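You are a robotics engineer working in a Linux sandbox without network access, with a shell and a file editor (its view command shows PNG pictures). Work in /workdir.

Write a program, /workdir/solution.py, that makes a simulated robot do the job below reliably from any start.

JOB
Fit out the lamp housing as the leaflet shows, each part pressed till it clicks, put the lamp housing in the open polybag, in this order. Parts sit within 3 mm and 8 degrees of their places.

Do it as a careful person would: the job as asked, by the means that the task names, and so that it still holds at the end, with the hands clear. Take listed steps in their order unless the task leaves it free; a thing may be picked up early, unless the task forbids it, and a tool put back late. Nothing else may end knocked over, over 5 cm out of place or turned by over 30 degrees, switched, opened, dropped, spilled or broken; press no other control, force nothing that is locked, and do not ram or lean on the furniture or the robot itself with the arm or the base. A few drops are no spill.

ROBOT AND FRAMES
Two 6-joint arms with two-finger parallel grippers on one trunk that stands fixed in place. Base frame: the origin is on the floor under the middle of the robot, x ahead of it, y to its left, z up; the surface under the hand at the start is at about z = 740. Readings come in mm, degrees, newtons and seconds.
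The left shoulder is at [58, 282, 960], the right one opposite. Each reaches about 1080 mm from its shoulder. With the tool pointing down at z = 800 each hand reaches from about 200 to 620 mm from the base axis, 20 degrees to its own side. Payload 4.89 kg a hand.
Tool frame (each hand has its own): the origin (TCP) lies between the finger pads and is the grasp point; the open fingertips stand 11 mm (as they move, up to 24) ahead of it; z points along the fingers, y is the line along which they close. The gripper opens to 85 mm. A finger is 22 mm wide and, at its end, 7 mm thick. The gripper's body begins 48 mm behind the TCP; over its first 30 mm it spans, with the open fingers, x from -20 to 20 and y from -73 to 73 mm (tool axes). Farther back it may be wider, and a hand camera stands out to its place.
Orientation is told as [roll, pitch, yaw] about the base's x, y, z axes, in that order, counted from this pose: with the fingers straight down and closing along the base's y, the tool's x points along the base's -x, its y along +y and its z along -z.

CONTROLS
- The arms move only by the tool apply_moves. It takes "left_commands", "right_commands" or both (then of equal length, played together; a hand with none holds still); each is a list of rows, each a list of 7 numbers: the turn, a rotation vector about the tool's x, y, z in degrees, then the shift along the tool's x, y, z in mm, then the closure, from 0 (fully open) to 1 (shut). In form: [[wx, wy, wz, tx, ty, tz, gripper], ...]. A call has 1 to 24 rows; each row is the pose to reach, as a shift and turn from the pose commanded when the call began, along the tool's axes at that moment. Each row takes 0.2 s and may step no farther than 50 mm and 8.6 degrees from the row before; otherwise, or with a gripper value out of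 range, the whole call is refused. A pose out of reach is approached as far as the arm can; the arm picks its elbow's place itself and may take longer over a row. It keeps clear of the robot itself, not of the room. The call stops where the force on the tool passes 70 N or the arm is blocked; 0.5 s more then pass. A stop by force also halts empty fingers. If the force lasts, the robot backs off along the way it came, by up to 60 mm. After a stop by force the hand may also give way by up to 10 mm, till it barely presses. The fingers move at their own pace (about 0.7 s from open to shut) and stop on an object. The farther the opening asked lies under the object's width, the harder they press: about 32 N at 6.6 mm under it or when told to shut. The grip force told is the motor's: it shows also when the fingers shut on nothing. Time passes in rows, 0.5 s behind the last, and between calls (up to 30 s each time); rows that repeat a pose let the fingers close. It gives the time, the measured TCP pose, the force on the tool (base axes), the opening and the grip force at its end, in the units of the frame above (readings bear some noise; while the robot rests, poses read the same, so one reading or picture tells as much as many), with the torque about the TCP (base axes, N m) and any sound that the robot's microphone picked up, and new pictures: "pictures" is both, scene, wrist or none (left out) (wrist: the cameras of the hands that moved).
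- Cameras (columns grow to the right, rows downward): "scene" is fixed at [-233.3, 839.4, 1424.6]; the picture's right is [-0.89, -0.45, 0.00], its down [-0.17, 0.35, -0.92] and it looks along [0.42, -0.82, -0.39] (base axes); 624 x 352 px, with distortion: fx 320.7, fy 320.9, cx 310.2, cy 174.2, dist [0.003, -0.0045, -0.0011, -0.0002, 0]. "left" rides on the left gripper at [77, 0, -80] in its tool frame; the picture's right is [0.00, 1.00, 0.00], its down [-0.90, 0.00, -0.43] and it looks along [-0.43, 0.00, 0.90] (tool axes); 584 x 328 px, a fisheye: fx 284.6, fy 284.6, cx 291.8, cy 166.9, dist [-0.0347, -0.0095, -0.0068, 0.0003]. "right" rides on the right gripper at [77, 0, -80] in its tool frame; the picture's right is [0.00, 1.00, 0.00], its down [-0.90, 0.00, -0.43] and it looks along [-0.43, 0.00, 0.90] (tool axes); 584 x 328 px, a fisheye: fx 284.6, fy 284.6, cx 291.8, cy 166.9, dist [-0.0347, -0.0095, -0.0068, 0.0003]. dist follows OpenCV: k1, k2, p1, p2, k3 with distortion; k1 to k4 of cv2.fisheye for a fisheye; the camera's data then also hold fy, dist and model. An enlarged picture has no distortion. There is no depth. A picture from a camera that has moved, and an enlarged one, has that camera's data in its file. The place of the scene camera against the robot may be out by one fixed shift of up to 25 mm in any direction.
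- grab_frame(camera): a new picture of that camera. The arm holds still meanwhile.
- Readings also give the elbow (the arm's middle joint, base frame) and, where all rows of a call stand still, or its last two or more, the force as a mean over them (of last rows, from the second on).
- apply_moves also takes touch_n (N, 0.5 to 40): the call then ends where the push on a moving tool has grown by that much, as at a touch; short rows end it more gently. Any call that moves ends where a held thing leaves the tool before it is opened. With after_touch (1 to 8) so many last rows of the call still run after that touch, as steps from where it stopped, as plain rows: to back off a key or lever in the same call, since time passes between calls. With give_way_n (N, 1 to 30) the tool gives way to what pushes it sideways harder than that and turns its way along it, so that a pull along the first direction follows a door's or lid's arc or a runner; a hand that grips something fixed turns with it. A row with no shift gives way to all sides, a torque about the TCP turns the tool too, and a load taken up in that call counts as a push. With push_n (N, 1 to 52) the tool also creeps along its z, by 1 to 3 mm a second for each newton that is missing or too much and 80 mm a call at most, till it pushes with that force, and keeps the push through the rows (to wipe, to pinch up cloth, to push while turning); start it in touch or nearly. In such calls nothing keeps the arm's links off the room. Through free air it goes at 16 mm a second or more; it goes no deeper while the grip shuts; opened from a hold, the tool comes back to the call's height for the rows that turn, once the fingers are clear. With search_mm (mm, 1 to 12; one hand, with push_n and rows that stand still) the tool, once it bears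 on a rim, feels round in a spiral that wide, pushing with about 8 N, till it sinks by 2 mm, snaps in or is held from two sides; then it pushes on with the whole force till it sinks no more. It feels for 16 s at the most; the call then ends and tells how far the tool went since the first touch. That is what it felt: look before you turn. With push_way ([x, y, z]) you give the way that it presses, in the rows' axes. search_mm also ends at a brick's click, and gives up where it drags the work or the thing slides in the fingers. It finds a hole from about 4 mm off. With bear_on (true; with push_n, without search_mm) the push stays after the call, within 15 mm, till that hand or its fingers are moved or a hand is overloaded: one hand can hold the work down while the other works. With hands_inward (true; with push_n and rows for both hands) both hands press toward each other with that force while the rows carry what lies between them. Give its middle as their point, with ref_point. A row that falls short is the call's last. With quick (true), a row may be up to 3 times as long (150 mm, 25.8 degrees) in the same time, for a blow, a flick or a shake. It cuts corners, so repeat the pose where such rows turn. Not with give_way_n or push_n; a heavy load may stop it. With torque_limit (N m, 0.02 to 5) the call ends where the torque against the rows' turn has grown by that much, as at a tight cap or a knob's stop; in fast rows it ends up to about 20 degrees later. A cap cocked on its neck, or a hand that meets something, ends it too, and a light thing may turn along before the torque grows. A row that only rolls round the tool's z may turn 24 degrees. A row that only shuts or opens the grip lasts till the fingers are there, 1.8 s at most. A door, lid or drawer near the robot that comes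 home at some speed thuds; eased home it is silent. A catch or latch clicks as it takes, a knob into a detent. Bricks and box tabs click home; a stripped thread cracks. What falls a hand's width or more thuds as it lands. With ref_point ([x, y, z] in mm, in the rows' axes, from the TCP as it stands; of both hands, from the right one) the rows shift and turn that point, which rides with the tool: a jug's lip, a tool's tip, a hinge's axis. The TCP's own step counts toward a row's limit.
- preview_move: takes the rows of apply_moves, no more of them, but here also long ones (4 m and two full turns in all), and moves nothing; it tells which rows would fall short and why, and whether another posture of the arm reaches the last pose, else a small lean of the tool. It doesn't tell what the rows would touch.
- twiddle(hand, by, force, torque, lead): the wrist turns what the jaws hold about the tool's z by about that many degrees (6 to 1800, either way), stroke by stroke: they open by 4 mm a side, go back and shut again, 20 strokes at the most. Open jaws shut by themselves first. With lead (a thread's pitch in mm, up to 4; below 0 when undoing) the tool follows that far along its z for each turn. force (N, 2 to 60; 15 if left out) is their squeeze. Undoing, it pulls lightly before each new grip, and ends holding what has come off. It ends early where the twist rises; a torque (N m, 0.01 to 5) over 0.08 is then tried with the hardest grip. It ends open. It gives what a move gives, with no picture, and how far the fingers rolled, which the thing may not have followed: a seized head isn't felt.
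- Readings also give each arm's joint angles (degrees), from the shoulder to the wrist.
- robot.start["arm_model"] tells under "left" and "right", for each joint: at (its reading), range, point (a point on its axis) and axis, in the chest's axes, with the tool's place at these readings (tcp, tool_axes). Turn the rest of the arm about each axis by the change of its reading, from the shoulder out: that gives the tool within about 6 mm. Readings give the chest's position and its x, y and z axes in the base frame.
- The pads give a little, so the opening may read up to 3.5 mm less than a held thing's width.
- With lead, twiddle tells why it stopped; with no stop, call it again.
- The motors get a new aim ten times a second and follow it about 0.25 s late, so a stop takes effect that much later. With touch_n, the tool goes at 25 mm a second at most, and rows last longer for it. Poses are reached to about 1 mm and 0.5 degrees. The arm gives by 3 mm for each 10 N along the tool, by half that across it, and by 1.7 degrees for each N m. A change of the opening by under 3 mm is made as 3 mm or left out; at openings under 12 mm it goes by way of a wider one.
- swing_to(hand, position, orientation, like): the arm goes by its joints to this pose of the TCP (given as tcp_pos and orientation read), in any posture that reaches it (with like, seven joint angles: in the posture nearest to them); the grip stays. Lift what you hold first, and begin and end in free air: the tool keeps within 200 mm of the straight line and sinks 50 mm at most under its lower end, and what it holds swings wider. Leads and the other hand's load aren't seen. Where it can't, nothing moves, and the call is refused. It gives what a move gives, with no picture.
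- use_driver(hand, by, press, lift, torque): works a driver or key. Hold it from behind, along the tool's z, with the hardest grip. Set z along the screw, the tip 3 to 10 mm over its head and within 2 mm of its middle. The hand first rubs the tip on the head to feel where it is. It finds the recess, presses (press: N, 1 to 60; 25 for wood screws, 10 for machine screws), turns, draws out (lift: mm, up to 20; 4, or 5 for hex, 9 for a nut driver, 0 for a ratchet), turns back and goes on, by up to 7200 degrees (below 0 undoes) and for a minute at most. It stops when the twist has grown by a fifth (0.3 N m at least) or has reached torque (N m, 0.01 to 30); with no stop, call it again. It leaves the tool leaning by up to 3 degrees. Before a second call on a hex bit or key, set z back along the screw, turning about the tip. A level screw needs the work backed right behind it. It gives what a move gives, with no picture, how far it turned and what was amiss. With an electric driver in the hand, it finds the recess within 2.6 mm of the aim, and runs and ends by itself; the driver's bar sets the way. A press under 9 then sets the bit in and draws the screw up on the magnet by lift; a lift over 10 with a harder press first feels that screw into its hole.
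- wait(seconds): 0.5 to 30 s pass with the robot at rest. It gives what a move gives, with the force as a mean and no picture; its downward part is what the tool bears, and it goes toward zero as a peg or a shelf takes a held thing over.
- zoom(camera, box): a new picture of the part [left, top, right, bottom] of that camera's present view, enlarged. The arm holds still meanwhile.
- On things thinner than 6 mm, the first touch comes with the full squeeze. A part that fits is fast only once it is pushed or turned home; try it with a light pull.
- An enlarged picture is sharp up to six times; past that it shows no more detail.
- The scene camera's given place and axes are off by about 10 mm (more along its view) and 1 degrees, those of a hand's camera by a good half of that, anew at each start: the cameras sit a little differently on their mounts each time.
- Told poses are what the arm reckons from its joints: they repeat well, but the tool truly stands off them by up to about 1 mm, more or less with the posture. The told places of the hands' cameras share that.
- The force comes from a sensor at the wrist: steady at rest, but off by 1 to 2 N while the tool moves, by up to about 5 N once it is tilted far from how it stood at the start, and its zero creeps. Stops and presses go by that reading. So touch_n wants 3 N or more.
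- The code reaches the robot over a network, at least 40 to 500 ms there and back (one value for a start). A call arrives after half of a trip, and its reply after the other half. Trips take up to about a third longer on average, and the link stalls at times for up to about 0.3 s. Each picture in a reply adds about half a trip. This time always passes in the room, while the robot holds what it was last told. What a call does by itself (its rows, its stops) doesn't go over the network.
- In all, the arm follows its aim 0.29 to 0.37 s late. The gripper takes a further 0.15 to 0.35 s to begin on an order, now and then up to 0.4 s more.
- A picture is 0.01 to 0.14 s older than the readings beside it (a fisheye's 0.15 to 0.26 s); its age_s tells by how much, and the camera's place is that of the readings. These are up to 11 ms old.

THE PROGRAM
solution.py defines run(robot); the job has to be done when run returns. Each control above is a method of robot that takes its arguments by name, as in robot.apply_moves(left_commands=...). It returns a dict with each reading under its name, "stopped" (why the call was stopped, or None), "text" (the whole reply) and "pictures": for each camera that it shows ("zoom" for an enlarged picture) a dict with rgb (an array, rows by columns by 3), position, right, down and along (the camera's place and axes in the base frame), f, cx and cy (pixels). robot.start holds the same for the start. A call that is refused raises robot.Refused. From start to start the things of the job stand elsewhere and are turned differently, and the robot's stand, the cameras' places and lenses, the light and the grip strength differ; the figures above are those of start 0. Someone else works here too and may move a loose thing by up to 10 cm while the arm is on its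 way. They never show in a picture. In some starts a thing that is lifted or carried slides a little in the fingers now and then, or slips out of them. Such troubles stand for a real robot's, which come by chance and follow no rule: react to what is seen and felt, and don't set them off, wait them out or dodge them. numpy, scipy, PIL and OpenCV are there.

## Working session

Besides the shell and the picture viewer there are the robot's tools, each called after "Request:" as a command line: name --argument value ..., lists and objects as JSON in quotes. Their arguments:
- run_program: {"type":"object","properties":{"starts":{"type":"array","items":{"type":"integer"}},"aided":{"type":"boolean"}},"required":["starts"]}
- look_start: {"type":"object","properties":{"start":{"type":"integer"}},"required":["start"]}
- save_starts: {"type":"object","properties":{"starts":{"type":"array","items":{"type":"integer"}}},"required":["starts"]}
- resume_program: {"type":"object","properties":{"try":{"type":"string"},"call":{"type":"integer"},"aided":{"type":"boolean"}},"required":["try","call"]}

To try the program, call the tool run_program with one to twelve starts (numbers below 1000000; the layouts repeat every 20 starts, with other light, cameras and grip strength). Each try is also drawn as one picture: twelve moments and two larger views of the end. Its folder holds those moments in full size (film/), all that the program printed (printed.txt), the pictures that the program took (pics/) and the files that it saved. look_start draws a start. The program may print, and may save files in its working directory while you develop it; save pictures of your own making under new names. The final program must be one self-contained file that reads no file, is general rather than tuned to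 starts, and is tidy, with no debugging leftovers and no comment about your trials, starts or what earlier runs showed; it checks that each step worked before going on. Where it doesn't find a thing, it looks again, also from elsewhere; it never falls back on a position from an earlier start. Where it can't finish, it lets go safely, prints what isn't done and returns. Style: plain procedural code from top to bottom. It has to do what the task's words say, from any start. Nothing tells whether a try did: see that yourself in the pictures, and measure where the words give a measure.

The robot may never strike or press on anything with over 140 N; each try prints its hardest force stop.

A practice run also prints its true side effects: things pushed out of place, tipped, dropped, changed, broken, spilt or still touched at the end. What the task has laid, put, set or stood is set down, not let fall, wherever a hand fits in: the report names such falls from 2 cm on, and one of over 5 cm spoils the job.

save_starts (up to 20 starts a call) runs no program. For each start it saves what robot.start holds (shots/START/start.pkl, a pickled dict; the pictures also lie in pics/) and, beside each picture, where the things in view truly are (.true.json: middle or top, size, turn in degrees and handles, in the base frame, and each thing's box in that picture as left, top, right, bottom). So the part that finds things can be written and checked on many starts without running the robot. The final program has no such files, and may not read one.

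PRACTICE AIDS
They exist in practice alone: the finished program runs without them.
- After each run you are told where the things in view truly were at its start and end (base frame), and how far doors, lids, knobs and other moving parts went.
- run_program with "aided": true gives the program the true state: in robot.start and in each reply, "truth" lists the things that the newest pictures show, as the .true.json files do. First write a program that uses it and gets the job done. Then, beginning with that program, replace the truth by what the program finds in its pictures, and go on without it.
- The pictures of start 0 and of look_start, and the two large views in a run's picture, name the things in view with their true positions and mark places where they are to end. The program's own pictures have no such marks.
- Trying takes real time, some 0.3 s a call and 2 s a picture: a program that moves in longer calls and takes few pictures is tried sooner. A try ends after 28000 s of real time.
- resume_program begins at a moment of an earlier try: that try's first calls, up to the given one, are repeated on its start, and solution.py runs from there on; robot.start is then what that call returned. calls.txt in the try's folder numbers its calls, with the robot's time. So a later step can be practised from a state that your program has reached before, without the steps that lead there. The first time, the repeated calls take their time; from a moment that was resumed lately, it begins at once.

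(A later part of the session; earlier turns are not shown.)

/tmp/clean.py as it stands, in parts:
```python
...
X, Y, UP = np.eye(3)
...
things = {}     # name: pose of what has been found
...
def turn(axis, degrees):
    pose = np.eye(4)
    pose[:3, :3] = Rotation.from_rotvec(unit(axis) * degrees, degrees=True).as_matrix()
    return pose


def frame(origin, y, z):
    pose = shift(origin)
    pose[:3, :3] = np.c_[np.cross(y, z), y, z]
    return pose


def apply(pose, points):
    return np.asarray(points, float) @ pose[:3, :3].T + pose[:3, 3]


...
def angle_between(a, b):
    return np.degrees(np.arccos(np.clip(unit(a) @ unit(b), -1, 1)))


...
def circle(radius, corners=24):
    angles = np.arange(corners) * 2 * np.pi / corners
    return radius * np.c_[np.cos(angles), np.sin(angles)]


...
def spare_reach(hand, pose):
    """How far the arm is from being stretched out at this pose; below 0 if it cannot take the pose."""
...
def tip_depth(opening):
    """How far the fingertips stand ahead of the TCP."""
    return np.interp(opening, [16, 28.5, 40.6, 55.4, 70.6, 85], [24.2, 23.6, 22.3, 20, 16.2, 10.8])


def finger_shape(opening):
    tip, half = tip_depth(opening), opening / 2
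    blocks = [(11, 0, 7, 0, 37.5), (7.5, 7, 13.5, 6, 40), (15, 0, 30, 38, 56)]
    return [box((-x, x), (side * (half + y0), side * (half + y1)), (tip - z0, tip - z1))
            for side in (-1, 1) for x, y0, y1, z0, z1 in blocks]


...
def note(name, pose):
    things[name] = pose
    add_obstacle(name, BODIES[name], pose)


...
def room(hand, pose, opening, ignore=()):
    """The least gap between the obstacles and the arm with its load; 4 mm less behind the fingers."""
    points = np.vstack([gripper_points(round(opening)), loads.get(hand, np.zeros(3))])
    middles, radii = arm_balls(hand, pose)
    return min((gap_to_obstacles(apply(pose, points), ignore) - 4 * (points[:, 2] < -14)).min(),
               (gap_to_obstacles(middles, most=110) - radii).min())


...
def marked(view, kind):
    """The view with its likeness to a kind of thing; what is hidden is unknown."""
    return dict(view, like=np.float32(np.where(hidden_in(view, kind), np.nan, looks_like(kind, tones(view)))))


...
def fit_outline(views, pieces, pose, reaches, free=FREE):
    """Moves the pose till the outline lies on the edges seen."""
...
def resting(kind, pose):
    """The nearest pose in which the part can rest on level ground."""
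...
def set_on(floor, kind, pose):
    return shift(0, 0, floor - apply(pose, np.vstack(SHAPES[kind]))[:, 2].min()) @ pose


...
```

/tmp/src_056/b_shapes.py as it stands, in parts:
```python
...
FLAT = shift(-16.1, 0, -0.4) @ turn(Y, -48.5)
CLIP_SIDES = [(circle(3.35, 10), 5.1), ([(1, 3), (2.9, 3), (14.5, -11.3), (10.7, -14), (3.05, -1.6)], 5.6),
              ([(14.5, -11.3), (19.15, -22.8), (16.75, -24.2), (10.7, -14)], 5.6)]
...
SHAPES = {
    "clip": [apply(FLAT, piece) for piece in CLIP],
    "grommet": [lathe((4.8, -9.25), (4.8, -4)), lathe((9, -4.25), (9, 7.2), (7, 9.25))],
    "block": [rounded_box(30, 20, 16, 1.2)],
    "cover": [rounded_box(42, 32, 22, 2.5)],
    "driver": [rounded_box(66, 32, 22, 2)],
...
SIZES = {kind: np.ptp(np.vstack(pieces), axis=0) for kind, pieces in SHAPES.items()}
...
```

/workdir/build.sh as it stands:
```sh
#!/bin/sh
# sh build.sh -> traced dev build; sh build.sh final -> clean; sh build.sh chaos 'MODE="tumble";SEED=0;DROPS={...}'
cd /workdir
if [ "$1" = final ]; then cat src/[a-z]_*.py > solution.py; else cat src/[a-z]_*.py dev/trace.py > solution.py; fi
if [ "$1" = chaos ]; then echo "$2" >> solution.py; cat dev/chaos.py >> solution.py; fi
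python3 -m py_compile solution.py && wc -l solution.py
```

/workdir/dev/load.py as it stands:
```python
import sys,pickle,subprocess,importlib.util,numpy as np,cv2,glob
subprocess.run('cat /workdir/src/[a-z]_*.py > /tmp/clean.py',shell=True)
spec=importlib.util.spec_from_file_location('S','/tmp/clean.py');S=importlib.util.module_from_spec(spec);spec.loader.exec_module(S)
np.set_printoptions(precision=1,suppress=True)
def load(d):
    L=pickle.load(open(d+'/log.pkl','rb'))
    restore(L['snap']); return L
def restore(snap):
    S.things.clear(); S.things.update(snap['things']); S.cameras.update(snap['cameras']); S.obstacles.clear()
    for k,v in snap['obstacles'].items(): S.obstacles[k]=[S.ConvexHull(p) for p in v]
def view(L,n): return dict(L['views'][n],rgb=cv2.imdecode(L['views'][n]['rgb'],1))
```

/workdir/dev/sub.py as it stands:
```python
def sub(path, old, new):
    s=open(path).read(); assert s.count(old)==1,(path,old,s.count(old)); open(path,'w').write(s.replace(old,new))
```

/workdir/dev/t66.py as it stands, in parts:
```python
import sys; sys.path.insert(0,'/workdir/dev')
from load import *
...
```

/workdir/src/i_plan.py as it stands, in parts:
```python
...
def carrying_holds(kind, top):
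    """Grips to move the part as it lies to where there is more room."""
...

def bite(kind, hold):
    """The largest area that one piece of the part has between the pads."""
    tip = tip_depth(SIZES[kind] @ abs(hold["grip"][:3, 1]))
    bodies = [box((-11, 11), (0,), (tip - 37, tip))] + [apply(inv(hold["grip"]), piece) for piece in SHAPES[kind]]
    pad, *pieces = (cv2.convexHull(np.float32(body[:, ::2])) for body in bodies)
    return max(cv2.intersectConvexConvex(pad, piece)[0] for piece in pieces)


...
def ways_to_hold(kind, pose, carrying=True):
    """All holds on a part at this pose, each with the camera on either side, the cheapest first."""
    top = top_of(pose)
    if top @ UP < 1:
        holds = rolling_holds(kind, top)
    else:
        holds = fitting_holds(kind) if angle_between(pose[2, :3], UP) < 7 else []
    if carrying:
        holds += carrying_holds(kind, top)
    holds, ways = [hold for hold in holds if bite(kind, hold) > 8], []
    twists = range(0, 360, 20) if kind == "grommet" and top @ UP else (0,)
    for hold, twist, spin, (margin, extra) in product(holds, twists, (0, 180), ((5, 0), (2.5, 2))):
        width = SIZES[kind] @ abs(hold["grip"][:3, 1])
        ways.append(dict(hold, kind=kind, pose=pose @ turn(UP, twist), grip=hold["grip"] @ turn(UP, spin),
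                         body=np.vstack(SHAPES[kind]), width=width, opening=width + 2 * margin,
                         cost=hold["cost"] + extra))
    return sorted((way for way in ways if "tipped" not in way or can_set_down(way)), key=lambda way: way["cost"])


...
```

Request:
resume_program --try "060_start11" --call 134 --aided true

```text
start 11: the program ran to its end; ended at 424 s after 73 calls; force stops 0; side effects: none; picture: runs/066_start11/film.png
truly, at the start (base frame, mm): spring clip middle [711.0, 401.0, 747.0], turned 14.0 degrees; spring clip middle [563.0, 389.0, 743.0], turned -83.0 degrees; cable grommet middle [747.0, 320.0, 749.0], turned 126.0 degrees; terminal block middle [544.0, 448.0, 748.0], turned 152.0 degrees; terminal cover middle [724.0, 259.0, 751.0], turned -166.0 degrees; lamp driver middle [763.0, 523.0, 751.0], turned -27.0 degrees; lamp housing middle [712.0, 100.0, 802.0], turned -90.0 degrees; open polybag middle [712.0, -190.0, 779.0]
truly, at the end (base frame, mm): spring clip middle [711.0, 401.0, 747.0], turned 14.0 degrees; spring clip middle [570.0, 307.0, 743.0], turned -92.0 degrees; cable grommet middle [747.0, 320.0, 749.0], turned 126.0 degrees; terminal block middle [544.0, 448.0, 748.0], turned 152.0 degrees; terminal cover middle [724.0, 259.0, 751.0], turned -166.0 degrees; lamp driver middle [763.0, 523.0, 751.0], turned -27.0 degrees; lamp housing middle [712.0, 100.0, 802.0], turned -90.0 degrees; open polybag middle [712.0, -190.0, 779.0]; leaflet middle [947.0, 192.0, 873.0], turned -92.0 degrees
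end 1 slant 25 (False, False, array([-14.7, -32.7,  -0. ])) [568. 318. 743.] (-90.0, 122) -> [568. 292. 743.] (-83.0, 122)
end -1 slant 25 (False, False, array([-14.8,  32.9,   0.2])) [569. 292. 743.] (-87.0, 122) -> [568. 313. 743.] (-97.0, 122)
end 1 slant 40 (False, False, array([-23.1, -27.7,  -0.1])) [569. 313. 743.] (-92.0, 122) -> [569. 301. 743.] (-86.0, 122)
end -1 slant 40 (False, False, array([-22.9,  27.1,   0.1])) [570. 301. 743.] (-89.0, 122) -> [569. 307. 743.] (-93.0, 122)
```

```bash
cd /workdir; sh build.sh final; cat > dev/t67.py <<'E'
# layout 11: the roomiest holds on the clip beside the board
import sys; sys.path.insert(0,'/workdir/dev')
from load import *
from numpy.linalg import inv
for f in sorted(glob.glob('/workdir/runs/0[4-6]*_start*')):
    if int(f.split('start')[1])%20!=11 or f[-11:-8] in('062','063','064','065','066'): continue
    try: L=pickle.load(open(f+'/log.pkl','rb'))
    except Exception: continue
    ev=[e for e in L['events'] if e[0]=='pose' and e[1]=='clip' and np.linalg.norm(e[5][:2,3]-(563,389))<4]
    if not ev: continue
    _,kind,ns,part,sc,P,snap=ev[0]; restore(snap); R=S.things['rack']
    P=max(P,S.set_on(S.TABLE,kind,P),key=lambda p:p[2,3])
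    vs=[S.marked(view(L,n),'rack') for n in ns]; out=[]
    for Q in (R,S.fit_outline(vs,S.BOARD,R,(2,1.5,1,1),S.SLIDING)):
        S.note('rack',Q); res=[]
        for w in S.ways_to_hold(kind,P):
            T=w['pose']@w['grip']
            if S.spare_reach('left',T)<4: continue
            r=min(S.room('left',T,w[k],[part['name']]) for k in ('opening','width'))
            if r>-1: res.append((round(r,1),round(w['cost'],1),round(S.angle_between(T[:3,2],-S.UP)),round(w['opening']-w['width']),round(S.bite(kind,w))))
        out.append(sorted(set(res),reverse=True)[:3])
    print(f[-12:],P[:3,3],str(out).replace('np.float64',''))
E
python3 dev/t67.py
```

```text
1682 solution.py
041_start111 [562.2 388.1 743.3] [[((0.8), (22.5), 51, 5, 25), ((0.5), (19.0), 34, 5, 14), ((0.5), (17.8), 34, 5, 30)], [((0.2), (22.5), 51, 5, 25), ((-0.1), (20.0), 36, 5, 19), ((-0.1), (17.8), 34, 5, 30)]]
043_start131 [562.2 389.5 743.4] [[((1.1), (19.0), 34, 5, 14), ((1.0), (20.0), 36, 5, 19), ((0.9), (17.8), 34, 5, 30)], [((0.2), (22.5), 51, 5, 25), ((-0.1), (17.8), 34, 5, 30), ((-0.1), (17.8), 16, 5, 21)]]
046_start151 [562.7 388.7 743.4] [[((0.8), (22.5), 50, 5, 25), ((0.6), (17.8), 35, 5, 30), ((0.5), (19.0), 35, 5, 14)], [((0.3), (22.5), 50, 5, 25), ((0.0), (17.8), 35, 5, 30), ((-0.0), (17.8), 15, 5, 21)]]
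051_start171 [562.5 389.6 743.3] [[((2.1), (19.0), 36, 5, 14), ((2.0), (20.0), 34, 5, 19), ((1.9), (22.5), 49, 5, 25)], [((0.7), (22.5), 49, 5, 25), ((0.4), (20.0), 34, 5, 19), ((0.4), (17.8), 36, 5, 30)]]
055_start191 [562.6 389.4 743.3] [[((1.5), (19.0), 36, 5, 14), ((1.5), (17.8), 36, 5, 30), ((1.4), (20.0), 34, 5, 19)], [((0.6), (22.5), 49, 5, 25), ((0.4), (20.0), 34, 5, 19), ((0.4), (17.8), 14, 5, 21)]]
057_start211 [561.5 389.1 743.4] [[((0.4), (22.5), 51, 5, 25), ((0.1), (17.8), 35, 5, 30), ((-0.1), (19.0), 35, 5, 14)], [((0.3), (22.5), 51, 5, 25), ((0.1), (17.8), 35, 5, 30), ((-0.1), (19.0), 35, 5, 14)]]
059_start231 [563.2 388.9 743.3] [[((0.4), (22.5), 49, 5, 25), ((0.4), (20.0), 34, 5, 19), ((0.1), (20.0), 56, 5, 26)], [((0.4), (20.0), 34, 5, 19), ((0.3), (22.5), 49, 5, 25), ((0.1), (20.0), 56, 5, 26)]]
/060_start11 [562.8 390.4 743.4] [[((0.2), (22.5), 51, 5, 25), ((-0.1), (17.8), 34, 5, 30), ((-0.1), (17.8), 16, 5, 21)], [((0.2), (22.5), 51, 5, 25), ((-0.1), (17.8), 34, 5, 30), ((-0.1), (17.8), 16, 5, 21)]]
/061_start11 [562.7 390.4 743.4] [[((0.2), (22.5), 50, 5, 25), ((-0.1), (20.0), 35, 5, 19), ((-0.1), (17.8), 35, 5, 30)], [((0.2), (22.5), 50, 5, 25), ((-0.1), (20.0), 35, 5, 19), ((-0.1), (17.8), 35, 5, 30)]]
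```

```bash
cd /workdir; python3 - <<'E'
import sys; sys.path.insert(0,'dev')
from sub import sub
sub('src/i_plan.py','''def bite(kind, hold):''','''def lug_holds():
    """Grips on the raised lugs of a clip that lies on its back; they need no room at its sides."""
    closing, z = apply(turn(Y, 16), [X, UP])
    return [{"cost": 15 + abs(slide) / 3, "width": LUG, "tipped": np.eye(4), "settled": np.eye(4),
             "grip": frame(FLAT[:3, 3] + slide * Y + (1.5 - tip_depth(LUG)) * z, closing, z)}
            for slide in range(-9, 10, 3)]


def bite(kind, hold):''')
sub('src/i_plan.py','''        holds += carrying_holds(kind, top)
''','''        holds += carrying_holds(kind, top) + (lug_holds() if kind == "clip" and top @ UP == -1 else [])
''')
sub('src/i_plan.py','''        width = SIZES[kind] @ abs(hold["grip"][:3, 1])
''','''        width = hold.get("width", SIZES[kind] @ abs(hold["grip"][:3, 1]))
''')
sub('src/b_shapes.py','''CLIP_SIDES = [(circle(3.35, 10), 5.1)''','''LUG = 6.7  # the lugs' diameter
CLIP_SIDES = [(circle(LUG / 2, 10), 5.1)''')
E
cat > dev/t68.py <<'E'
import sys; sys.path.insert(0,'/workdir/dev')
from load import *
P=S.set_on(0,'clip',S.resting('clip',S.turn(S.X,180)@S.turn(S.Y,-8))); im=np.full((330,640,3),255,np.uint8); px=lambda p:np.int32(np.c_[330+9*p[:,0],300-9*p[:,2]])
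ws=[w for w in S.ways_to_hold('clip',P) if w['width']<7]; print(len(ws)); w=ws[0]
for o,c in ((w['opening'],(225,225,225)),(w['width'],(170,170,170))):
    for piece in S.finger_shape(o): cv2.fillConvexPoly(im,cv2.convexHull(px(S.apply(P@w['grip'],piece))),c)
for piece in S.SHAPES['clip']: cv2.fillConvexPoly(im,cv2.convexHull(px(S.apply(P,piece))),(0,0,0))
cv2.line(im,(0,300),(640,300),(0,0,255)); cv2.imwrite('/workdir/v/m.png',im)
E
python3 dev/t68.py
```

```text
0Traceback (most recent call last):
  File "/workdir/dev/t68.py", line 4, in <module>
    ws=[w for w in S.ways_to_hold('clip',P) if w['width']<7]; print(len(ws)); w=ws[0]
                                                                                ~~^^^
IndexError: list index out of range
```

View /workdir/v/m.png

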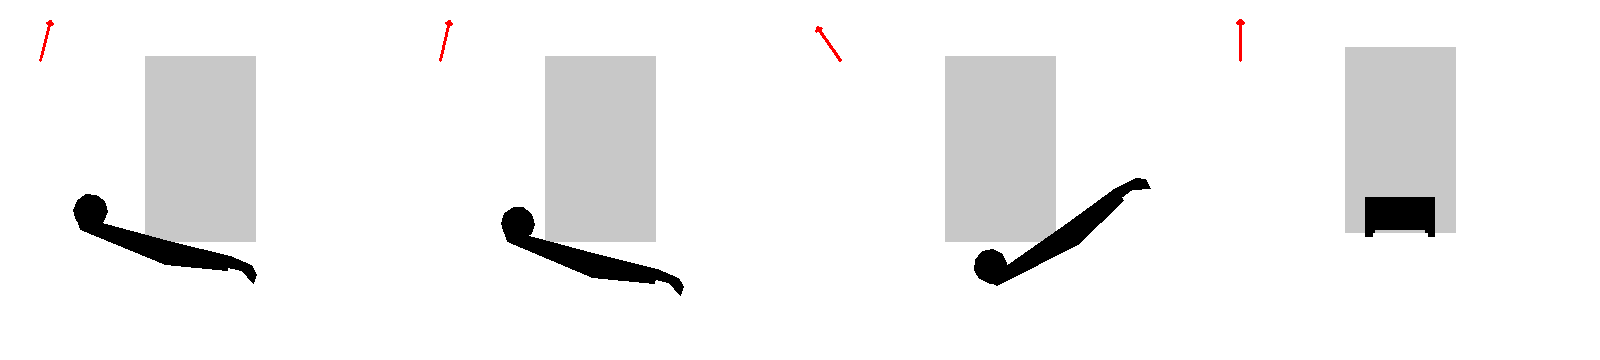

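```bash
cd /workdir; wc -l src/*.py; cat src/i_plan.py; cat dev/t68.py; cat dev/first.py
```

```text
   97 src/a_head.py
   57 src/b_shapes.py
  227 src/c_arm.py
  102 src/d_see.py
  127 src/e_housing.py
  115 src/f_fit.py
  127 src/g_bench.py
   89 src/h_parts.py
  217 src/i_plan.py
  227 src/j_search.py
  130 src/k_hands.py
  176 src/l_job.py
 1691 total
# ---------------------------------------------------------------- planning the next move of a part

HOVER = 40


def grip(kind, top, closing, lean, slide, low):
    """The tool's pose in the frame of a part that lies with the given side up.

    The wrist leans about the closing axis, the middle of the fingertips is slid toward the side that the wrist
    leans to, and their lowest corner stays low mm over the part's bottom.
    """
    z = -apply(turn(closing, lean), top)
    height = low + 11 * abs(np.sin(np.radians(lean))) - SIZES[kind] @ abs(top) / 2
    tips = slide * np.cross(closing, top) + height * top
    return frame(tips - tip_depth(SIZES[kind] @ abs(closing)) * z, closing, z)


def fitting_holds(kind):
    """Grips that leave the part's lower side free to enter its seat."""
    if kind == "clip":
        return [{"cost": 0, "grip": grip(kind, UP, Y, -23.5, 6.9, 1)}]
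    low = {"grommet": 8.5, "block": 7}.get(kind, 8)
    return [{"cost": abs(lean) / 6, "grip": grip(kind, UP, X, lean, -lean / 6, low - abs(lean) / 12)}
            for lean in (0, -12, 12)]


def rolling_holds(kind, top):
    """Grips to roll the part toward upright: it is let go when tipped, and settles by itself from there."""
    holds = []
    end_over = Y if kind == "clip" else X
    for axis in [end_over, -end_over] if top @ UP else [np.cross(UP, top)]:
        height, across = SIZES[kind] @ abs(top), SIZES[kind] @ abs(np.cross(axis, top))
        if kind != "clip":
            inset = min(height, across, 22) - 9.5
            ways = [(-42, inset - across / 2, height - inset - 7.4, 85, 90)]
        elif top @ UP:
            ways = [(lean, 0, low, 108, 180) for low in (1, 2.2) for lean in (-61, -45, -53)]
        else:
            ways = [(lean, slide, low, roll, 90) for low in (1, 2.2)
                    for lean, slide, roll in ((0, -4.9, 50), (-10, -4.7, 54), (10, -5, 48))]
        holds += [{"cost": 4 + rank / 3, "grip": grip(kind, top, axis, lean, slide, low),
                   "tipped": turn(axis, roll), "settled": turn(axis, full)}
                  for rank, (lean, slide, low, roll, full) in enumerate(ways)]
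    return holds


def carrying_holds(kind, top):
    """Grips to move the part as it lies to where there is more room."""
    holds = []
    for closing in np.eye(3)[top == 0]:
        across, lowest = SIZES[kind] @ abs(np.cross(closing, top)), max(1, SIZES[kind] @ abs(top) - 15)
        stances = [(lean, low) for lean in (0, -25, 25) for low in (lowest, lowest + 2.5)]
        for (lean, low), slide in product(stances + [(lean, 1) for lean in (-45, 45, -60, 60)], range(-24, 25, 6)):
            if abs(slide) < across / 2 + 3:
                holds.append({"cost": 12 + (lean / 25) ** 2 + abs(slide) / 8 + abs(low - lowest) / 2 + 20 / across,
                              "grip": grip(kind, top, closing, lean, slide - np.clip(lean / 4, -7, 7), low),
                              "tipped": np.eye(4), "settled": np.eye(4)})
    return holds


def lug_holds():
    """Grips on the raised lugs of a clip that lies on its back; they need no room at its sides."""
    closing, z = apply(turn(Y, 16), [X, UP])
    return [{"cost": 15 + abs(slide) / 3, "width": LUG, "tipped": np.eye(4), "settled": np.eye(4),
             "grip": frame(FLAT[:3, 3] + slide * Y + (1.5 - tip_depth(LUG)) * z, closing, z)}
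            for slide in range(-9, 10, 3)]


def bite(kind, hold):
    """The largest area that one piece of the part has between the pads."""
    tip = tip_depth(SIZES[kind] @ abs(hold["grip"][:3, 1]))
    bodies = [box((-11, 11), (0,), (tip - 37, tip))] + [apply(inv(hold["grip"]), piece) for piece in SHAPES[kind]]
    pad, *pieces = (cv2.convexHull(np.float32(body[:, ::2])) for body in bodies)
    return max(cv2.intersectConvexConvex(pad, piece)[0] for piece in pieces)


def can_set_down(way):
    """Whether the gripper stays above the bench when the part is set down from this hold."""
    tool = set_on(0, way["kind"], levelled(way["pose"]) @ way["tipped"]) @ way["grip"]
    points = gripper_points(round(way["opening"]))
    return (apply(tool, points)[:, 2] - 4 * (points[:, 2] < -14)).min() > -1.7


def ways_to_hold(kind, pose, carrying=True):
    """All holds on a part at this pose, each with the camera on either side, the cheapest first."""
    top = top_of(pose)
    if top @ UP < 1:
        holds = rolling_holds(kind, top)
    else:
        holds = fitting_holds(kind) if angle_between(pose[2, :3], UP) < 7 else []
    if carrying:
        holds += carrying_holds(kind, top) + (lug_holds() if kind == "clip" and top @ UP == -1 else [])
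    holds, ways = [hold for hold in holds if bite(kind, hold) > 8], []
    twists = range(0, 360, 20) if kind == "grommet" and top @ UP else (0,)
    for hold, twist, spin, (margin, extra) in product(holds, twists, (0, 180), ((5, 0), (2.5, 2))):
        width = hold.get("width", SIZES[kind] @ abs(hold["grip"][:3, 1]))
        ways.append(dict(hold, kind=kind, pose=pose @ turn(UP, twist), grip=hold["grip"] @ turn(UP, spin),
                         body=np.vstack(SHAPES[kind]), width=width, opening=width + 2 * margin,
                         cost=hold["cost"] + extra))
    return sorted((way for way in ways if "tipped" not in way or can_set_down(way)), key=lambda way: way["cost"])


def strain(hand, way, pose, ignore=()):
    """How awkward it is to hold the part this way at this pose; infinite if it cannot be done."""
    tool = pose @ way["grip"]
    reach = min(spare_reach(hand, tool), spare_reach(hand, shift(0, 0, HOVER) @ tool))
    if reach < 4 or any(room(hand, tool, way[width], ignore) < 0.3 for width in ("opening", "width")):
        return np.inf
    return max(0, 4 - room(hand, shift(0, 0, 4) @ tool, way["opening"], ignore)) + max(0, 25 - reach) / 10


def best_seat(hand, way, seats):
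    """The strain of the easiest of the seats for a part held this way, its number, and the part's place in it."""
    twists = (0,) if way["kind"] in ("clip", "driver") else (0, 180)
    places = [(number, seat @ turn(UP, twist)) for number, seat in seats.items() for twist in twists]
    return min(((strain(hand, way, things["housing"] @ place, ["housing"]), number, place) for number, place in places),
               key=lambda entry: entry[0])


def free_spots():
    """Bare places on the bench as (cost, point), the best first."""
    points, space = map_points()[::25, ::25].reshape(-1, 3), bench["space"][::25, ::25].ravel()
    costs = np.maximum(0, 55 - space) / 8 + norm(points - things["housing"][:3, 3], axis=1) / 200
    costs += np.maximum(0, 160 - bench["inland"][::25, ::25].ravel()) / 40 + np.maximum(0, points[:, 0] - 700) / 100
    costs += 100 * (space < 30)
    spots = []
    for index in np.argsort(costs)[:np.sum(costs < 100)]:
        if all(norm(points[index] - point) > 40 for _, point in spots):
            spots.append((costs[index], points[index]))
    return spots[:24]


def next_step(kind, pose, seats):
    """The cost of the next step from this pose without carrying the part again, and the hand for it."""
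    best = (np.inf, None)
    for way, hand in product(ways_to_hold(kind, pose, carrying=False), HANDS):
        if way["cost"] < best[0]:
            cost = way["cost"] + strain(hand, way, way["pose"])
            if cost < best[0] and "tipped" not in way:
                cost += best_seat(hand, way, seats)[0]
            best = min(best, (cost, hand), key=lambda entry: entry[0])
    return best


def best_spot(hand, way, seats):
    """Where to set down a part held this way: the cost, the part's pose then, and the hand to take it next."""
    kind, lying = way["kind"], shift(-way["pose"][:3, 3]) @ levelled(way["pose"])
    least = 0 if top_of(lying @ way["settled"]) @ UP == 1 else 4
    best = (np.inf, None, hand)
    for (cost, point), swing in product(free_spots(), range(0, 360, 30)):
        if cost + least + 0.5 >= best[0]:
            break
        place = shift(point) @ turn(UP, swing) @ lying
        goal = set_on(TABLE, kind, place @ way["tipped"])
        cost += strain(hand, way, shift(0, 0, 2) @ goal)
        if cost + least < best[0]:
            onward, next_hand = next_step(kind, set_on(TABLE, kind, place @ way["settled"]), seats)
            best = min(best, (cost + min(onward, 20), goal, next_hand or hand), key=lambda entry: entry[0])
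    return best


def plan_move(kind, part, pose, seats, seen_by, whim):
    """The best way to take the part, with its hand and its seat or spot, or None. Whim varies the choice."""
    chance = np.random.default_rng(whim)
    ways = [dict(way, hand=hand, cost=way["cost"] + 2 * (hand != seen_by) + whim * chance.random())
            for way, hand in product(ways_to_hold(kind, pose), HANDS)]
    best, least = None, np.inf
    for way in sorted(ways, key=lambda way: way["cost"]):
        cost, hand = way["cost"], way["hand"]
        if cost < least:
            cost += (1 + 2 * whim) * strain(hand, way, way["pose"], [part["name"]])
        if cost < least and "tipped" not in way:
            extra, way["number"], way["seat"] = best_seat(hand, way, seats)
            cost += extra
        if cost < least and "tipped" in way:
            _, way["goal"], way["next hand"] = best_spot(hand, way, seats)
        if cost < least and ("seat" in way or way["goal"] is not None):
            best, least = way, cost
    return best


def patch_grips(part):
    """Grips on a patch of the map whose parts are not made out; those on a narrow, even stretch cost least."""
    ways = []
    for swing in range(0, 360, 10):
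        pose = shift(part["middle"][:2], part["floor"]) @ turn(UP, swing)
        body = apply(inv(pose), part["ground"]) * (1, 1, 0)
        for x, lean in product(np.arange(body[:, 0].min(), body[:, 0].max() + 2, 4), (0, 30, 50)):
            along, across, _ = body[abs(body[:, 0] - x) < 13].T
            length, width = np.ptp(along) + 1, np.ptp(across) + 1
            z = -apply(turn(Y, lean), UP)
            tips = np.array([x - lean / 4, across.min() + width / 2, 1.5 + 11 * np.sin(np.radians(lean))])
            ways += [{"pose": pose, "grip": frame(tips - tip_depth(width / 2) * z, closing, z), "body": body[::20],
                      "width": width, "opening": width + 10,
                      "cost": (width - length + lean) / 60 - len(along) / (length * width)} for closing in (Y, -Y)]
    return sorted((way for way in ways if way["opening"] < 80), key=lambda way: way["cost"])


def plan_spreading(part, whim):
    """A way to take something out of a patch of the map, with its hand and a bare spot for it, or None."""
    hands = sorted(HANDS, key=lambda hand: norm(part["middle"] - arm_base(hand)))
    for way, hand in product(patch_grips(part)[whim::3], hands):
        nothing_else_pinched = room(hand, way["pose"] @ way["grip"], 4, [part["name"]]) > 0
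        if nothing_else_pinched and strain(hand, way, way["pose"], [part["name"]]) < np.inf:
            for (_, point), swing in product(free_spots(), range(0, 360, 45)):
                goal = shift(point[:2], TABLE) @ turn(UP, swing)
                if strain(hand, way, goal) < np.inf:
                    return dict(way, hand=hand, goal=goal)
    return None


def plan_pulling(kind, part, pose, whim):
    """A way to take a part out of a tight place by whatever edge of it can be reached, or None."""
    ground = map_points()[silhouette(map_view(bench["quality"]), SHAPES[kind], pose) > 0]
    return plan_spreading(dict(part, ground=ground, middle=pose[:3, 3]), whim % 3)


import sys; sys.path.insert(0,'/workdir/dev')
from load import *
P=S.set_on(0,'clip',S.resting('clip',S.turn(S.X,180)@S.turn(S.Y,-8))); im=np.full((330,640,3),255,np.uint8); px=lambda p:np.int32(np.c_[330+9*p[:,0],300-9*p[:,2]])
ws=[w for w in S.ways_to_hold('clip',P) if w['width']<7]; print(len(ws)); w=ws[0]
for o,c in ((w['opening'],(225,225,225)),(w['width'],(170,170,170))):
    for piece in S.finger_shape(o): cv2.fillConvexPoly(im,cv2.convexHull(px(S.apply(P@w['grip'],piece))),c)
for piece in S.SHAPES['clip']: cv2.fillConvexPoly(im,cv2.convexHull(px(S.apply(P,piece))),(0,0,0))
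cv2.line(im,(0,300),(640,300),(0,0,255)); cv2.imwrite('/workdir/v/m.png',im)


# ======== dev: force the edge nip on the flat clip, and stop after it has been set down
class Done(Exception): pass
@wrap('likeliest_part')
def _(old,kind,search):
    return min(bench['parts'],key=lambda p:norm(p['middle'][:2]-AT))
@wrap('plan_move')
def _(old,*a):
    old(*a); return None
@wrap('plan_pulling')
def _(old,kind,part,pose,whim):
    LOG['pulls']=LOG.get('pulls',0)+1
    if LOG['pulls']>4: raise Done
    return old(kind,part,pose,whim)
@wrap('set_down')
def _(old,robot,way,pose):
    old(robot,way,pose); look_down(robot,way['hand'],pose[:3,3]); raise Done
@wrap('run')
def _(old,robot):
    try: old(robot)
    except Done: print(''.join(l[:170].rstrip()+'\n' for l in open('trace.txt') if not any(w in l for w in ('survey','bag ','housing','deck','END'))).replace('array',''))
```

```bash
cd /workdir; cat src/a_head.py src/b_shapes.py src/c_arm.py
```

```text
"""Fits out the lamp housing as the leaflet shows, then sets it down in the open polybag.

Lengths are in mm and angles in degrees. A pose is a 4 x 4 matrix, in the base frame unless said otherwise.
"""
from functools import lru_cache
from itertools import product

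import cv2
import numpy as np
from numpy.linalg import inv, norm
from scipy.optimize import least_squares
from scipy.spatial import ConvexHull
from scipy.spatial.transform import Rotation

X, Y, UP = np.eye(3)
TABLE = 740.0
HANDS = ("left", "right")
# The ways in which a fit may move a pose: each row is a shift and a turn.
FREE = np.eye(6)
SLIDING = FREE[[0, 1, 5]]

readings = {}   # the newest readings of the robot
jaws = {}       # hand: the opening last asked for
loads = {}      # hand: the corners of the part that it holds, in the tool's frame
cameras = {}    # hand: the data of its camera
things = {}     # name: pose of what has been found
bench = {}      # the map of the bench top
obstacles = {}  # name: the convex pieces of a body to keep clear of
fitted = {}     # kind: the convex pieces of the parts fitted so far, in the housing's frame
clicks = []     # True for each part heard to snap in, False for each heard to pop out again


# ---------------------------------------------------------------- geometry

def unit(vector):
    return np.asarray(vector, float) / norm(vector)


def shift(*offset):
    pose = np.eye(4)
    pose[:3, 3] = np.hstack(offset)
    return pose


def turn(axis, degrees):
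    pose = np.eye(4)
    pose[:3, :3] = Rotation.from_rotvec(unit(axis) * degrees, degrees=True).as_matrix()
    return pose


def frame(origin, y, z):
    pose = shift(origin)
    pose[:3, :3] = np.c_[np.cross(y, z), y, z]
    return pose


def apply(pose, points):
    return np.asarray(points, float) @ pose[:3, :3].T + pose[:3, 3]


def rotation_vector(pose):
    return Rotation.from_matrix(pose[:3, :3]).as_rotvec(degrees=True)


def heading(vector):
    return np.degrees(np.arctan2(vector[1], vector[0]))


def angle_between(a, b):
    return np.degrees(np.arccos(np.clip(unit(a) @ unit(b), -1, 1)))


def box(xs, ys, zs):
    return np.array(list(product(xs, ys, zs)), float)


def prism(profile, *ys):
    return np.array([(x, y, z) for x, z in profile for y in ys], float)


def circle(radius, corners=24):
    angles = np.arange(corners) * 2 * np.pi / corners
    return radius * np.c_[np.cos(angles), np.sin(angles)]


def lathe(*rings):
    """A round body from (radius, height) pairs."""
    return np.array([(x, y, z) for radius, z in rings for x, y in circle(radius)])


def rounded_box(length, width, height, radius):
    """A box about its middle, with rounded edges."""
    bulge = [radius * unit(way) for way in product((0, 1), repeat=3) if any(way)]
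    corner = np.array([length, width, height]) / 2 - radius + bulge
    return np.vstack([corner * signs for signs in product((-1, 1), repeat=3)])


# ---------------------------------------------------------------- shapes of the things, as lists of convex pieces

# The clip is drawn as fitted: origin between its lugs, x outward. FLAT lays it lugs down about its middle.
FLAT = shift(-16.1, 0, -0.4) @ turn(Y, -48.5)
LUG = 6.7  # the lugs' diameter
CLIP_SIDES = [(circle(LUG / 2, 10), 5.1), ([(1, 3), (2.9, 3), (14.5, -11.3), (10.7, -14), (3.05, -1.6)], 5.6),
              ([(14.5, -11.3), (19.15, -22.8), (16.75, -24.2), (10.7, -14)], 5.6)]
CLIP_BLADE = [[(3.05, -1.6), (4.4, -0.7), (12, -13.2), (10.7, -14)],
              [(10.7, -14), (12, -13.2), (18.55, -23.15), (19.85, -25.5), (19.55, -27.7), (16.75, -24.2)],
              [(19.85, -25.5), (23.05, -27.1), (21.55, -28.25), (19.55, -27.7)]]
CLIP = ([prism(profile, side * inner, side * 6.9) for side in (-1, 1) for profile, inner in CLIP_SIDES]
        + [prism(profile, -6.9, 6.9) for profile in CLIP_BLADE])

# Each part has its origin in its middle and z up as it stands ready to be taken.
SHAPES = {
    "clip": [apply(FLAT, piece) for piece in CLIP],
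    "grommet": [lathe((4.8, -9.25), (4.8, -4)), lathe((9, -4.25), (9, 7.2), (7, 9.25))],
    "block": [rounded_box(30, 20, 16, 1.2)],
    "cover": [rounded_box(42, 32, 22, 2.5)],
    "driver": [rounded_box(66, 32, 22, 2)],
}
GROMMET_TILTS = (0, 50, 90, 180)  # it rests on its stem, on stem and head, on its side or on its head
SIZES = {kind: np.ptp(np.vstack(pieces), axis=0) for kind, pieces in SHAPES.items()}

# The housing's frame has its origin on the axis, level with the screw heads, and the lifting tab toward -y.
HOUSING_HEIGHT = 69.8
SCREWS = box((-13.5, 13.5), (-66.8, 66.8), (0,))
BOSSES = box((-33,), (-34, 34), (0,))
HOUSING = [lathe((86, -40), (86, -35)), lathe((76, -35), (73, 0.5)), box((-50, 50), (-42, 34), (0, 24.5))]
SEATS = {
    "clip": [turn(UP, side) @ shift(66.8, 0, -3.8) @ inv(FLAT) for side in (90, -90)],
    "grommet": [shift(0, 0, 3) @ turn(UP, 90)],
    "block": [shift(-34, 0, 8.2) @ turn(UP, 90)],
    "cover": [shift(-34, 0, 11.2) @ turn(UP, 90)],
    "driver": [shift(33, 0, 11.2) @ turn(UP, -90)],
}
TAB_THICKNESS = 2.5
TAB = box((-14, 14), (-47, -36), (-3, 24.5))
FITTINGS = [TAB] + [box((-18, 18), (side * 61, side * 73), (-8, 0)) for side in (-1, 1)]
TAB_GRIP = shift(0, -40, 29.4) @ turn(Y, 180)
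HOUSING_CLOSELY = [HOUSING[0], lathe((76, -35), (73, -2)), TAB,
                   box((-47, -21), (-18, 18), (-3, 3.8)), box((14, 52), (-36, 36), (-3, 3.8))]
NEST = [box((-53, 53), (-92, 92), (-70, -40)), box((-14, 14), (-119, 119), (-70, -65))]

# The leaflet's frame has its origin in the middle of its front edge, with x toward the back.
LEAFLET = [prism([(0, 0), (193, 0), (96, 265)], -210, 210)]
BAG = [box((-115, 115), (-115, 115), (0, 110))]
FLARED_BAG = [np.vstack([box((-half, half), (-half, half), (z,)) for half, z in ((110, 0), (127, 100), (127, 121))])]
BOARD = [box((-32, 32), (-75, 75), (0, 7.8))]
STEEL_TABS = [box((-9, 14), (side * 75, side * 97), (0, 2)) for side in (-1, 1)]
RACK = (BOARD + STEEL_TABS + [lathe((5, 0), (5, 5)) + (2.5, y, 0) for y in (-87, 87)]
        + [box(xs, (y - 5, y + 5), (0, top)) for xs, top in (((7, 22), 34), ((-20, -15.5), 10)) for y in (-50, 0)]
        + [lathe((8, 0), (8, 17)) + (3, 50, 0)])
BODIES = {"housing": HOUSING, "nest": NEST, "leaflet": LEAFLET, "bag": BAG, "rack": RACK}
LARGE = {"housing": HOUSING, "nest": NEST, "leaflet": LEAFLET, "bag": FLARED_BAG}  # what hides the bench


# ---------------------------------------------------------------- the arms: reach and room

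def tool_pose(hand):
    pose = shift(readings[hand + "_tcp_pos"])
    pose[:3, :3] = Rotation.from_euler("xyz", readings[hand + "_orientation"], degrees=True).as_matrix()
    return pose @ turn(Y, 180)


def arm_base(hand):
    return np.array([60, 420 if hand == "left" else -420, 960])


def other_than(hand):
    return "right" if hand == "left" else "left"


def parking(hand):
    return shift(400, 1.1 * arm_base(hand)[1], TABLE + 400) @ turn(Y, 180)


def wrist_of(hand, position, z):
    """The wrist's middle, the level direction in which the arm points and the axis of the wrist's middle joint."""
    wrist = position - 242 * z
    span = wrist - arm_base(hand)
    aim = np.radians(heading(span)) + np.sign(arm_base(hand)[1]) * np.arcsin(min(1, 134 / norm(span[:2])))
    ahead = np.array([np.cos(aim), np.sin(aim), 0])
    return wrist, ahead, unit(np.cross(z, np.cross(UP, ahead)))


def spin_of(hand, pose):
    """The last joint's angle; at 0 the camera is on the robot's side of the tool."""
    link = wrist_of(hand, pose[:3, 3], pose[:3, 2])[2]
    return np.degrees(np.arctan2(link @ pose[:3, 1], -link @ pose[:3, 0]))


def spare_reach(hand, pose):
    """How far the arm is from being stretched out at this pose; below 0 if it cannot take the pose."""
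    wrist, ahead, link = wrist_of(hand, pose[:3, 3], pose[:3, 2])
    span = wrist - 100 * link - arm_base(hand)
    crowds_other = norm((wrist - parking(other_than(hand))[:3, 3])[:2]) < 230
    if crowds_other or abs(spin_of(hand, pose)) > 163 or span @ ahead < 200 or pose[2, 2] > -0.25:
        return -1
    return 808 - np.hypot(span @ ahead, span[2])


def tip_depth(opening):
    """How far the fingertips stand ahead of the TCP."""
    return np.interp(opening, [16, 28.5, 40.6, 55.4, 70.6, 85], [24.2, 23.6, 22.3, 20, 16.2, 10.8])


def finger_shape(opening):
    tip, half = tip_depth(opening), opening / 2
    blocks = [(11, 0, 7, 0, 37.5), (7.5, 7, 13.5, 6, 40), (15, 0, 30, 38, 56)]
    return [box((-x, x), (side * (half + y0), side * (half + y1)), (tip - z0, tip - z1))
            for side in (-1, 1) for x, y0, y1, z0, z1 in blocks]


def palm_shape(opening):
    half = max(62, opening / 2 + 32)
    return [box((-20, 20), (-half, half), (-32, -80)), box((-38, 38), (-42, 42), (-80, -190)),
            box((38, 99), (-22, 22), (-76, -115)), box((-51, -28), (-22, 22), (-80, -120))]


def skin(corners, spacing):
    """Points on the surface of a box."""
    low, high = corners.min(0), corners.max(0)
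    points = box(*[np.linspace(a, b, int((b - a) / spacing) + 2) for a, b in zip(low, high)])
    return points[((points == low) | (points == high)).any(1)]


@lru_cache(None)
def gripper_points(opening):
    return np.vstack([skin(piece, 8) for piece in finger_shape(opening)]
                     + [skin(piece, 15) for piece in palm_shape(opening)])


def add_obstacle(name, pieces, pose):
    obstacles[name] = [ConvexHull(apply(pose, piece)) for piece in pieces]


def note(name, pose):
    things[name] = pose
    add_obstacle(name, BODIES[name], pose)


def gap_to_obstacles(points, ignore=(), most=40):
    """For each point its distance from the nearest obstacle, or a little less."""
    gap = np.full(len(points), float(most))
    for name, hulls in obstacles.items():
        for hull in hulls if name not in ignore else ():
            boxed = np.maximum(hull.min_bound - points, points - hull.max_bound).max(1)
            near = boxed < gap
            if near.any():
                planes = (points[near] @ hull.equations[:, :3].T + hull.equations[:, 3]).max(1)
                gap[near] = np.minimum(gap[near], np.maximum(planes, boxed[near]))
    return gap


def arm_balls(hand, pose):
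    """The middles and radii of balls that hold the wrist and the forearm."""
    wrist, ahead, link = wrist_of(hand, pose[:3, 3], pose[:3, 2])
    joint = wrist - 100 * link
    end = joint + np.sign(arm_base(hand)[1]) * 127 * np.cross(UP, ahead)
    span = end - arm_base(hand)
    bend = np.arccos(np.clip((span @ span + 392 ** 2 - 425 ** 2) / (2 * 392 * norm(span)), -1, 1))
    slope = bend - np.arctan2(span[2], span @ ahead)
    forearm = end + np.outer((70, 140, 210, 280), np.sin(slope) * UP - np.cos(slope) * ahead)
    return np.vstack([wrist, joint, end, forearm]), np.array([64, 64, 74, 54, 54, 54, 58])


def room(hand, pose, opening, ignore=()):
    """The least gap between the obstacles and the arm with its load; 4 mm less behind the fingers."""
    points = np.vstack([gripper_points(round(opening)), loads.get(hand, np.zeros(3))])
    middles, radii = arm_balls(hand, pose)
    return min((gap_to_obstacles(apply(pose, points), ignore) - 4 * (points[:, 2] < -14)).min(),
               (gap_to_obstacles(middles, most=110) - radii).min())


# ---------------------------------------------------------------- the arms: moves

def play(robot, hand, steps, **options):
    """One call of apply_moves; the steps are poses in the frame of the tool."""
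    closure = float(np.clip(1 - jaws[hand] / 85, 0, 1))
    rows = [[*map(float, rotation_vector(step)), *map(float, step[:3, 3]), closure] for step in steps]
    reply = robot.apply_moves(**{hand + "_commands": rows}, **options)
    readings.update(reply)
    clicks.extend(sound == "snap" for sound in ("snap", "pop") if sound in reply["text"])
    return reply


def way_between(hand, start, goal, stride):
    """Poses along the straight line, with the wrist turning the way that its joint allows."""
    spins = spin_of(hand, start), spin_of(hand, goal)
    count = int(max(norm(goal[:3, 3] - start[:3, 3]) / stride, norm(rotation_vector(inv(start) @ goal)) / 7)) + 1
    while True:
        way = [start]
        for share in np.arange(1, count + 1) / count:
            blend = (1 - share) * start + share * goal
            position, z = blend[:3, 3], unit(blend[:3, 2])
            x = -apply(turn(z, spins[0] + share * (spins[1] - spins[0])), wrist_of(hand, position, z)[2])
            way.append(frame(position, np.cross(z, x), z))
        if max(norm(rotation_vector(inv(a) @ b)) for a, b in zip(way, way[1:])) < 8:
            return way
        count += 1 + count // 6


def move(robot, hand, *goals, stride=45, rest=1, **options):
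    """Goes through the goals in straight lines. Returns why the robot stopped short, or None."""
    way = [tool_pose(hand)]
    for goal in goals:
        if len(way) == 1 or not np.allclose(goal, way[-1]):
            way += way_between(hand, way[-1], goal, stride)[1:]
    way += [way[-1]] * rest
    for first in range(0, len(way) - 1, 24):
        reply = play(robot, hand, [inv(way[first]) @ pose for pose in way[first + 1:first + 25]], **options)
        if reply["stopped"]:
            return reply["stopped"]
    return None


def set_jaws(robot, hand, opening):
    jaws[hand] = opening
    play(robot, hand, [np.eye(4)] * 2)


def raised(pose, height):
    """The pose, lifted so that the TCP is at least this high over the table."""
    return shift(0, 0, max(0, TABLE + height - pose[2, 3])) @ pose


def risks(hand, route):
    """For poses along the route, how much each lacks in room, in reach and, with a load, in bench beneath it."""
    ends = route[0], route[-1]
    reach = min(0, *(spare_reach(hand, end) for end in ends)) - 5
    for a, b in zip(route, route[1:]):
        for pose in () if np.allclose(a, b) else way_between(hand, a, b, 25)[1:]:
            margin = min(20, *(norm(pose[:3, 3] - end[:3, 3]) / 3 for end in ends))
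            risk = max(0, margin - room(hand, pose, readings[hand + "_opening"])) ** 2
            if hand in loads:
                risk += max(0, min(100, *map(inland, ends)) - 5 - inland(pose)) / 4
            yield risk + max(0, reach - spare_reach(hand, pose))


def best_route(hand, goal):
    """The lowest route to the goal that runs no risks, or else the one that runs the least."""
    start, best, least = tool_pose(hand), None, np.inf
    for rank, (height, back) in enumerate(product((0, 80, 115, 150, 200, 270), (0, 60, 150))):
        route, cost = [shift(-back, 0, 0) @ raised(pose, height) for pose in (start, goal)] + [goal], rank / 4
        for risk in risks(hand, [start] + route):
            cost += risk
            if cost >= least:
                break
        if cost < least:
            best, least = route, cost
    return best


def travel(robot, hand, goal, rest=1):
    return move(robot, hand, *best_route(hand, goal), stride=25 if hand in loads else 45, rest=rest)


def park(robot, hand):
    if norm(tool_pose(hand)[:3, 3] - parking(hand)[:3, 3]) > 10:
        travel(robot, hand, parking(hand), rest=0)


def go_to(robot, hand, goal):
    """Travels to the goal with the other arm out of the way."""
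    park(robot, other_than(hand))
    return travel(robot, hand, goal, rest=2)


def lower(robot, hand, goal, *heights):
    """Sinks to these heights over the goal, correcting the aim at each, until something is touched."""
    for height in heights:
        stopped = move(robot, hand, shift(0, 0, height) @ goal, stride=2.5, touch_n=3.5)
        if stopped:
            return stopped
    return None


def rise(robot, hand, height):
    return move(robot, hand, shift(0, 0, height) @ tool_pose(hand), stride=12)


def height_over(hand, goal):
    return tool_pose(hand)[2, 3] - goal[2, 3]
```

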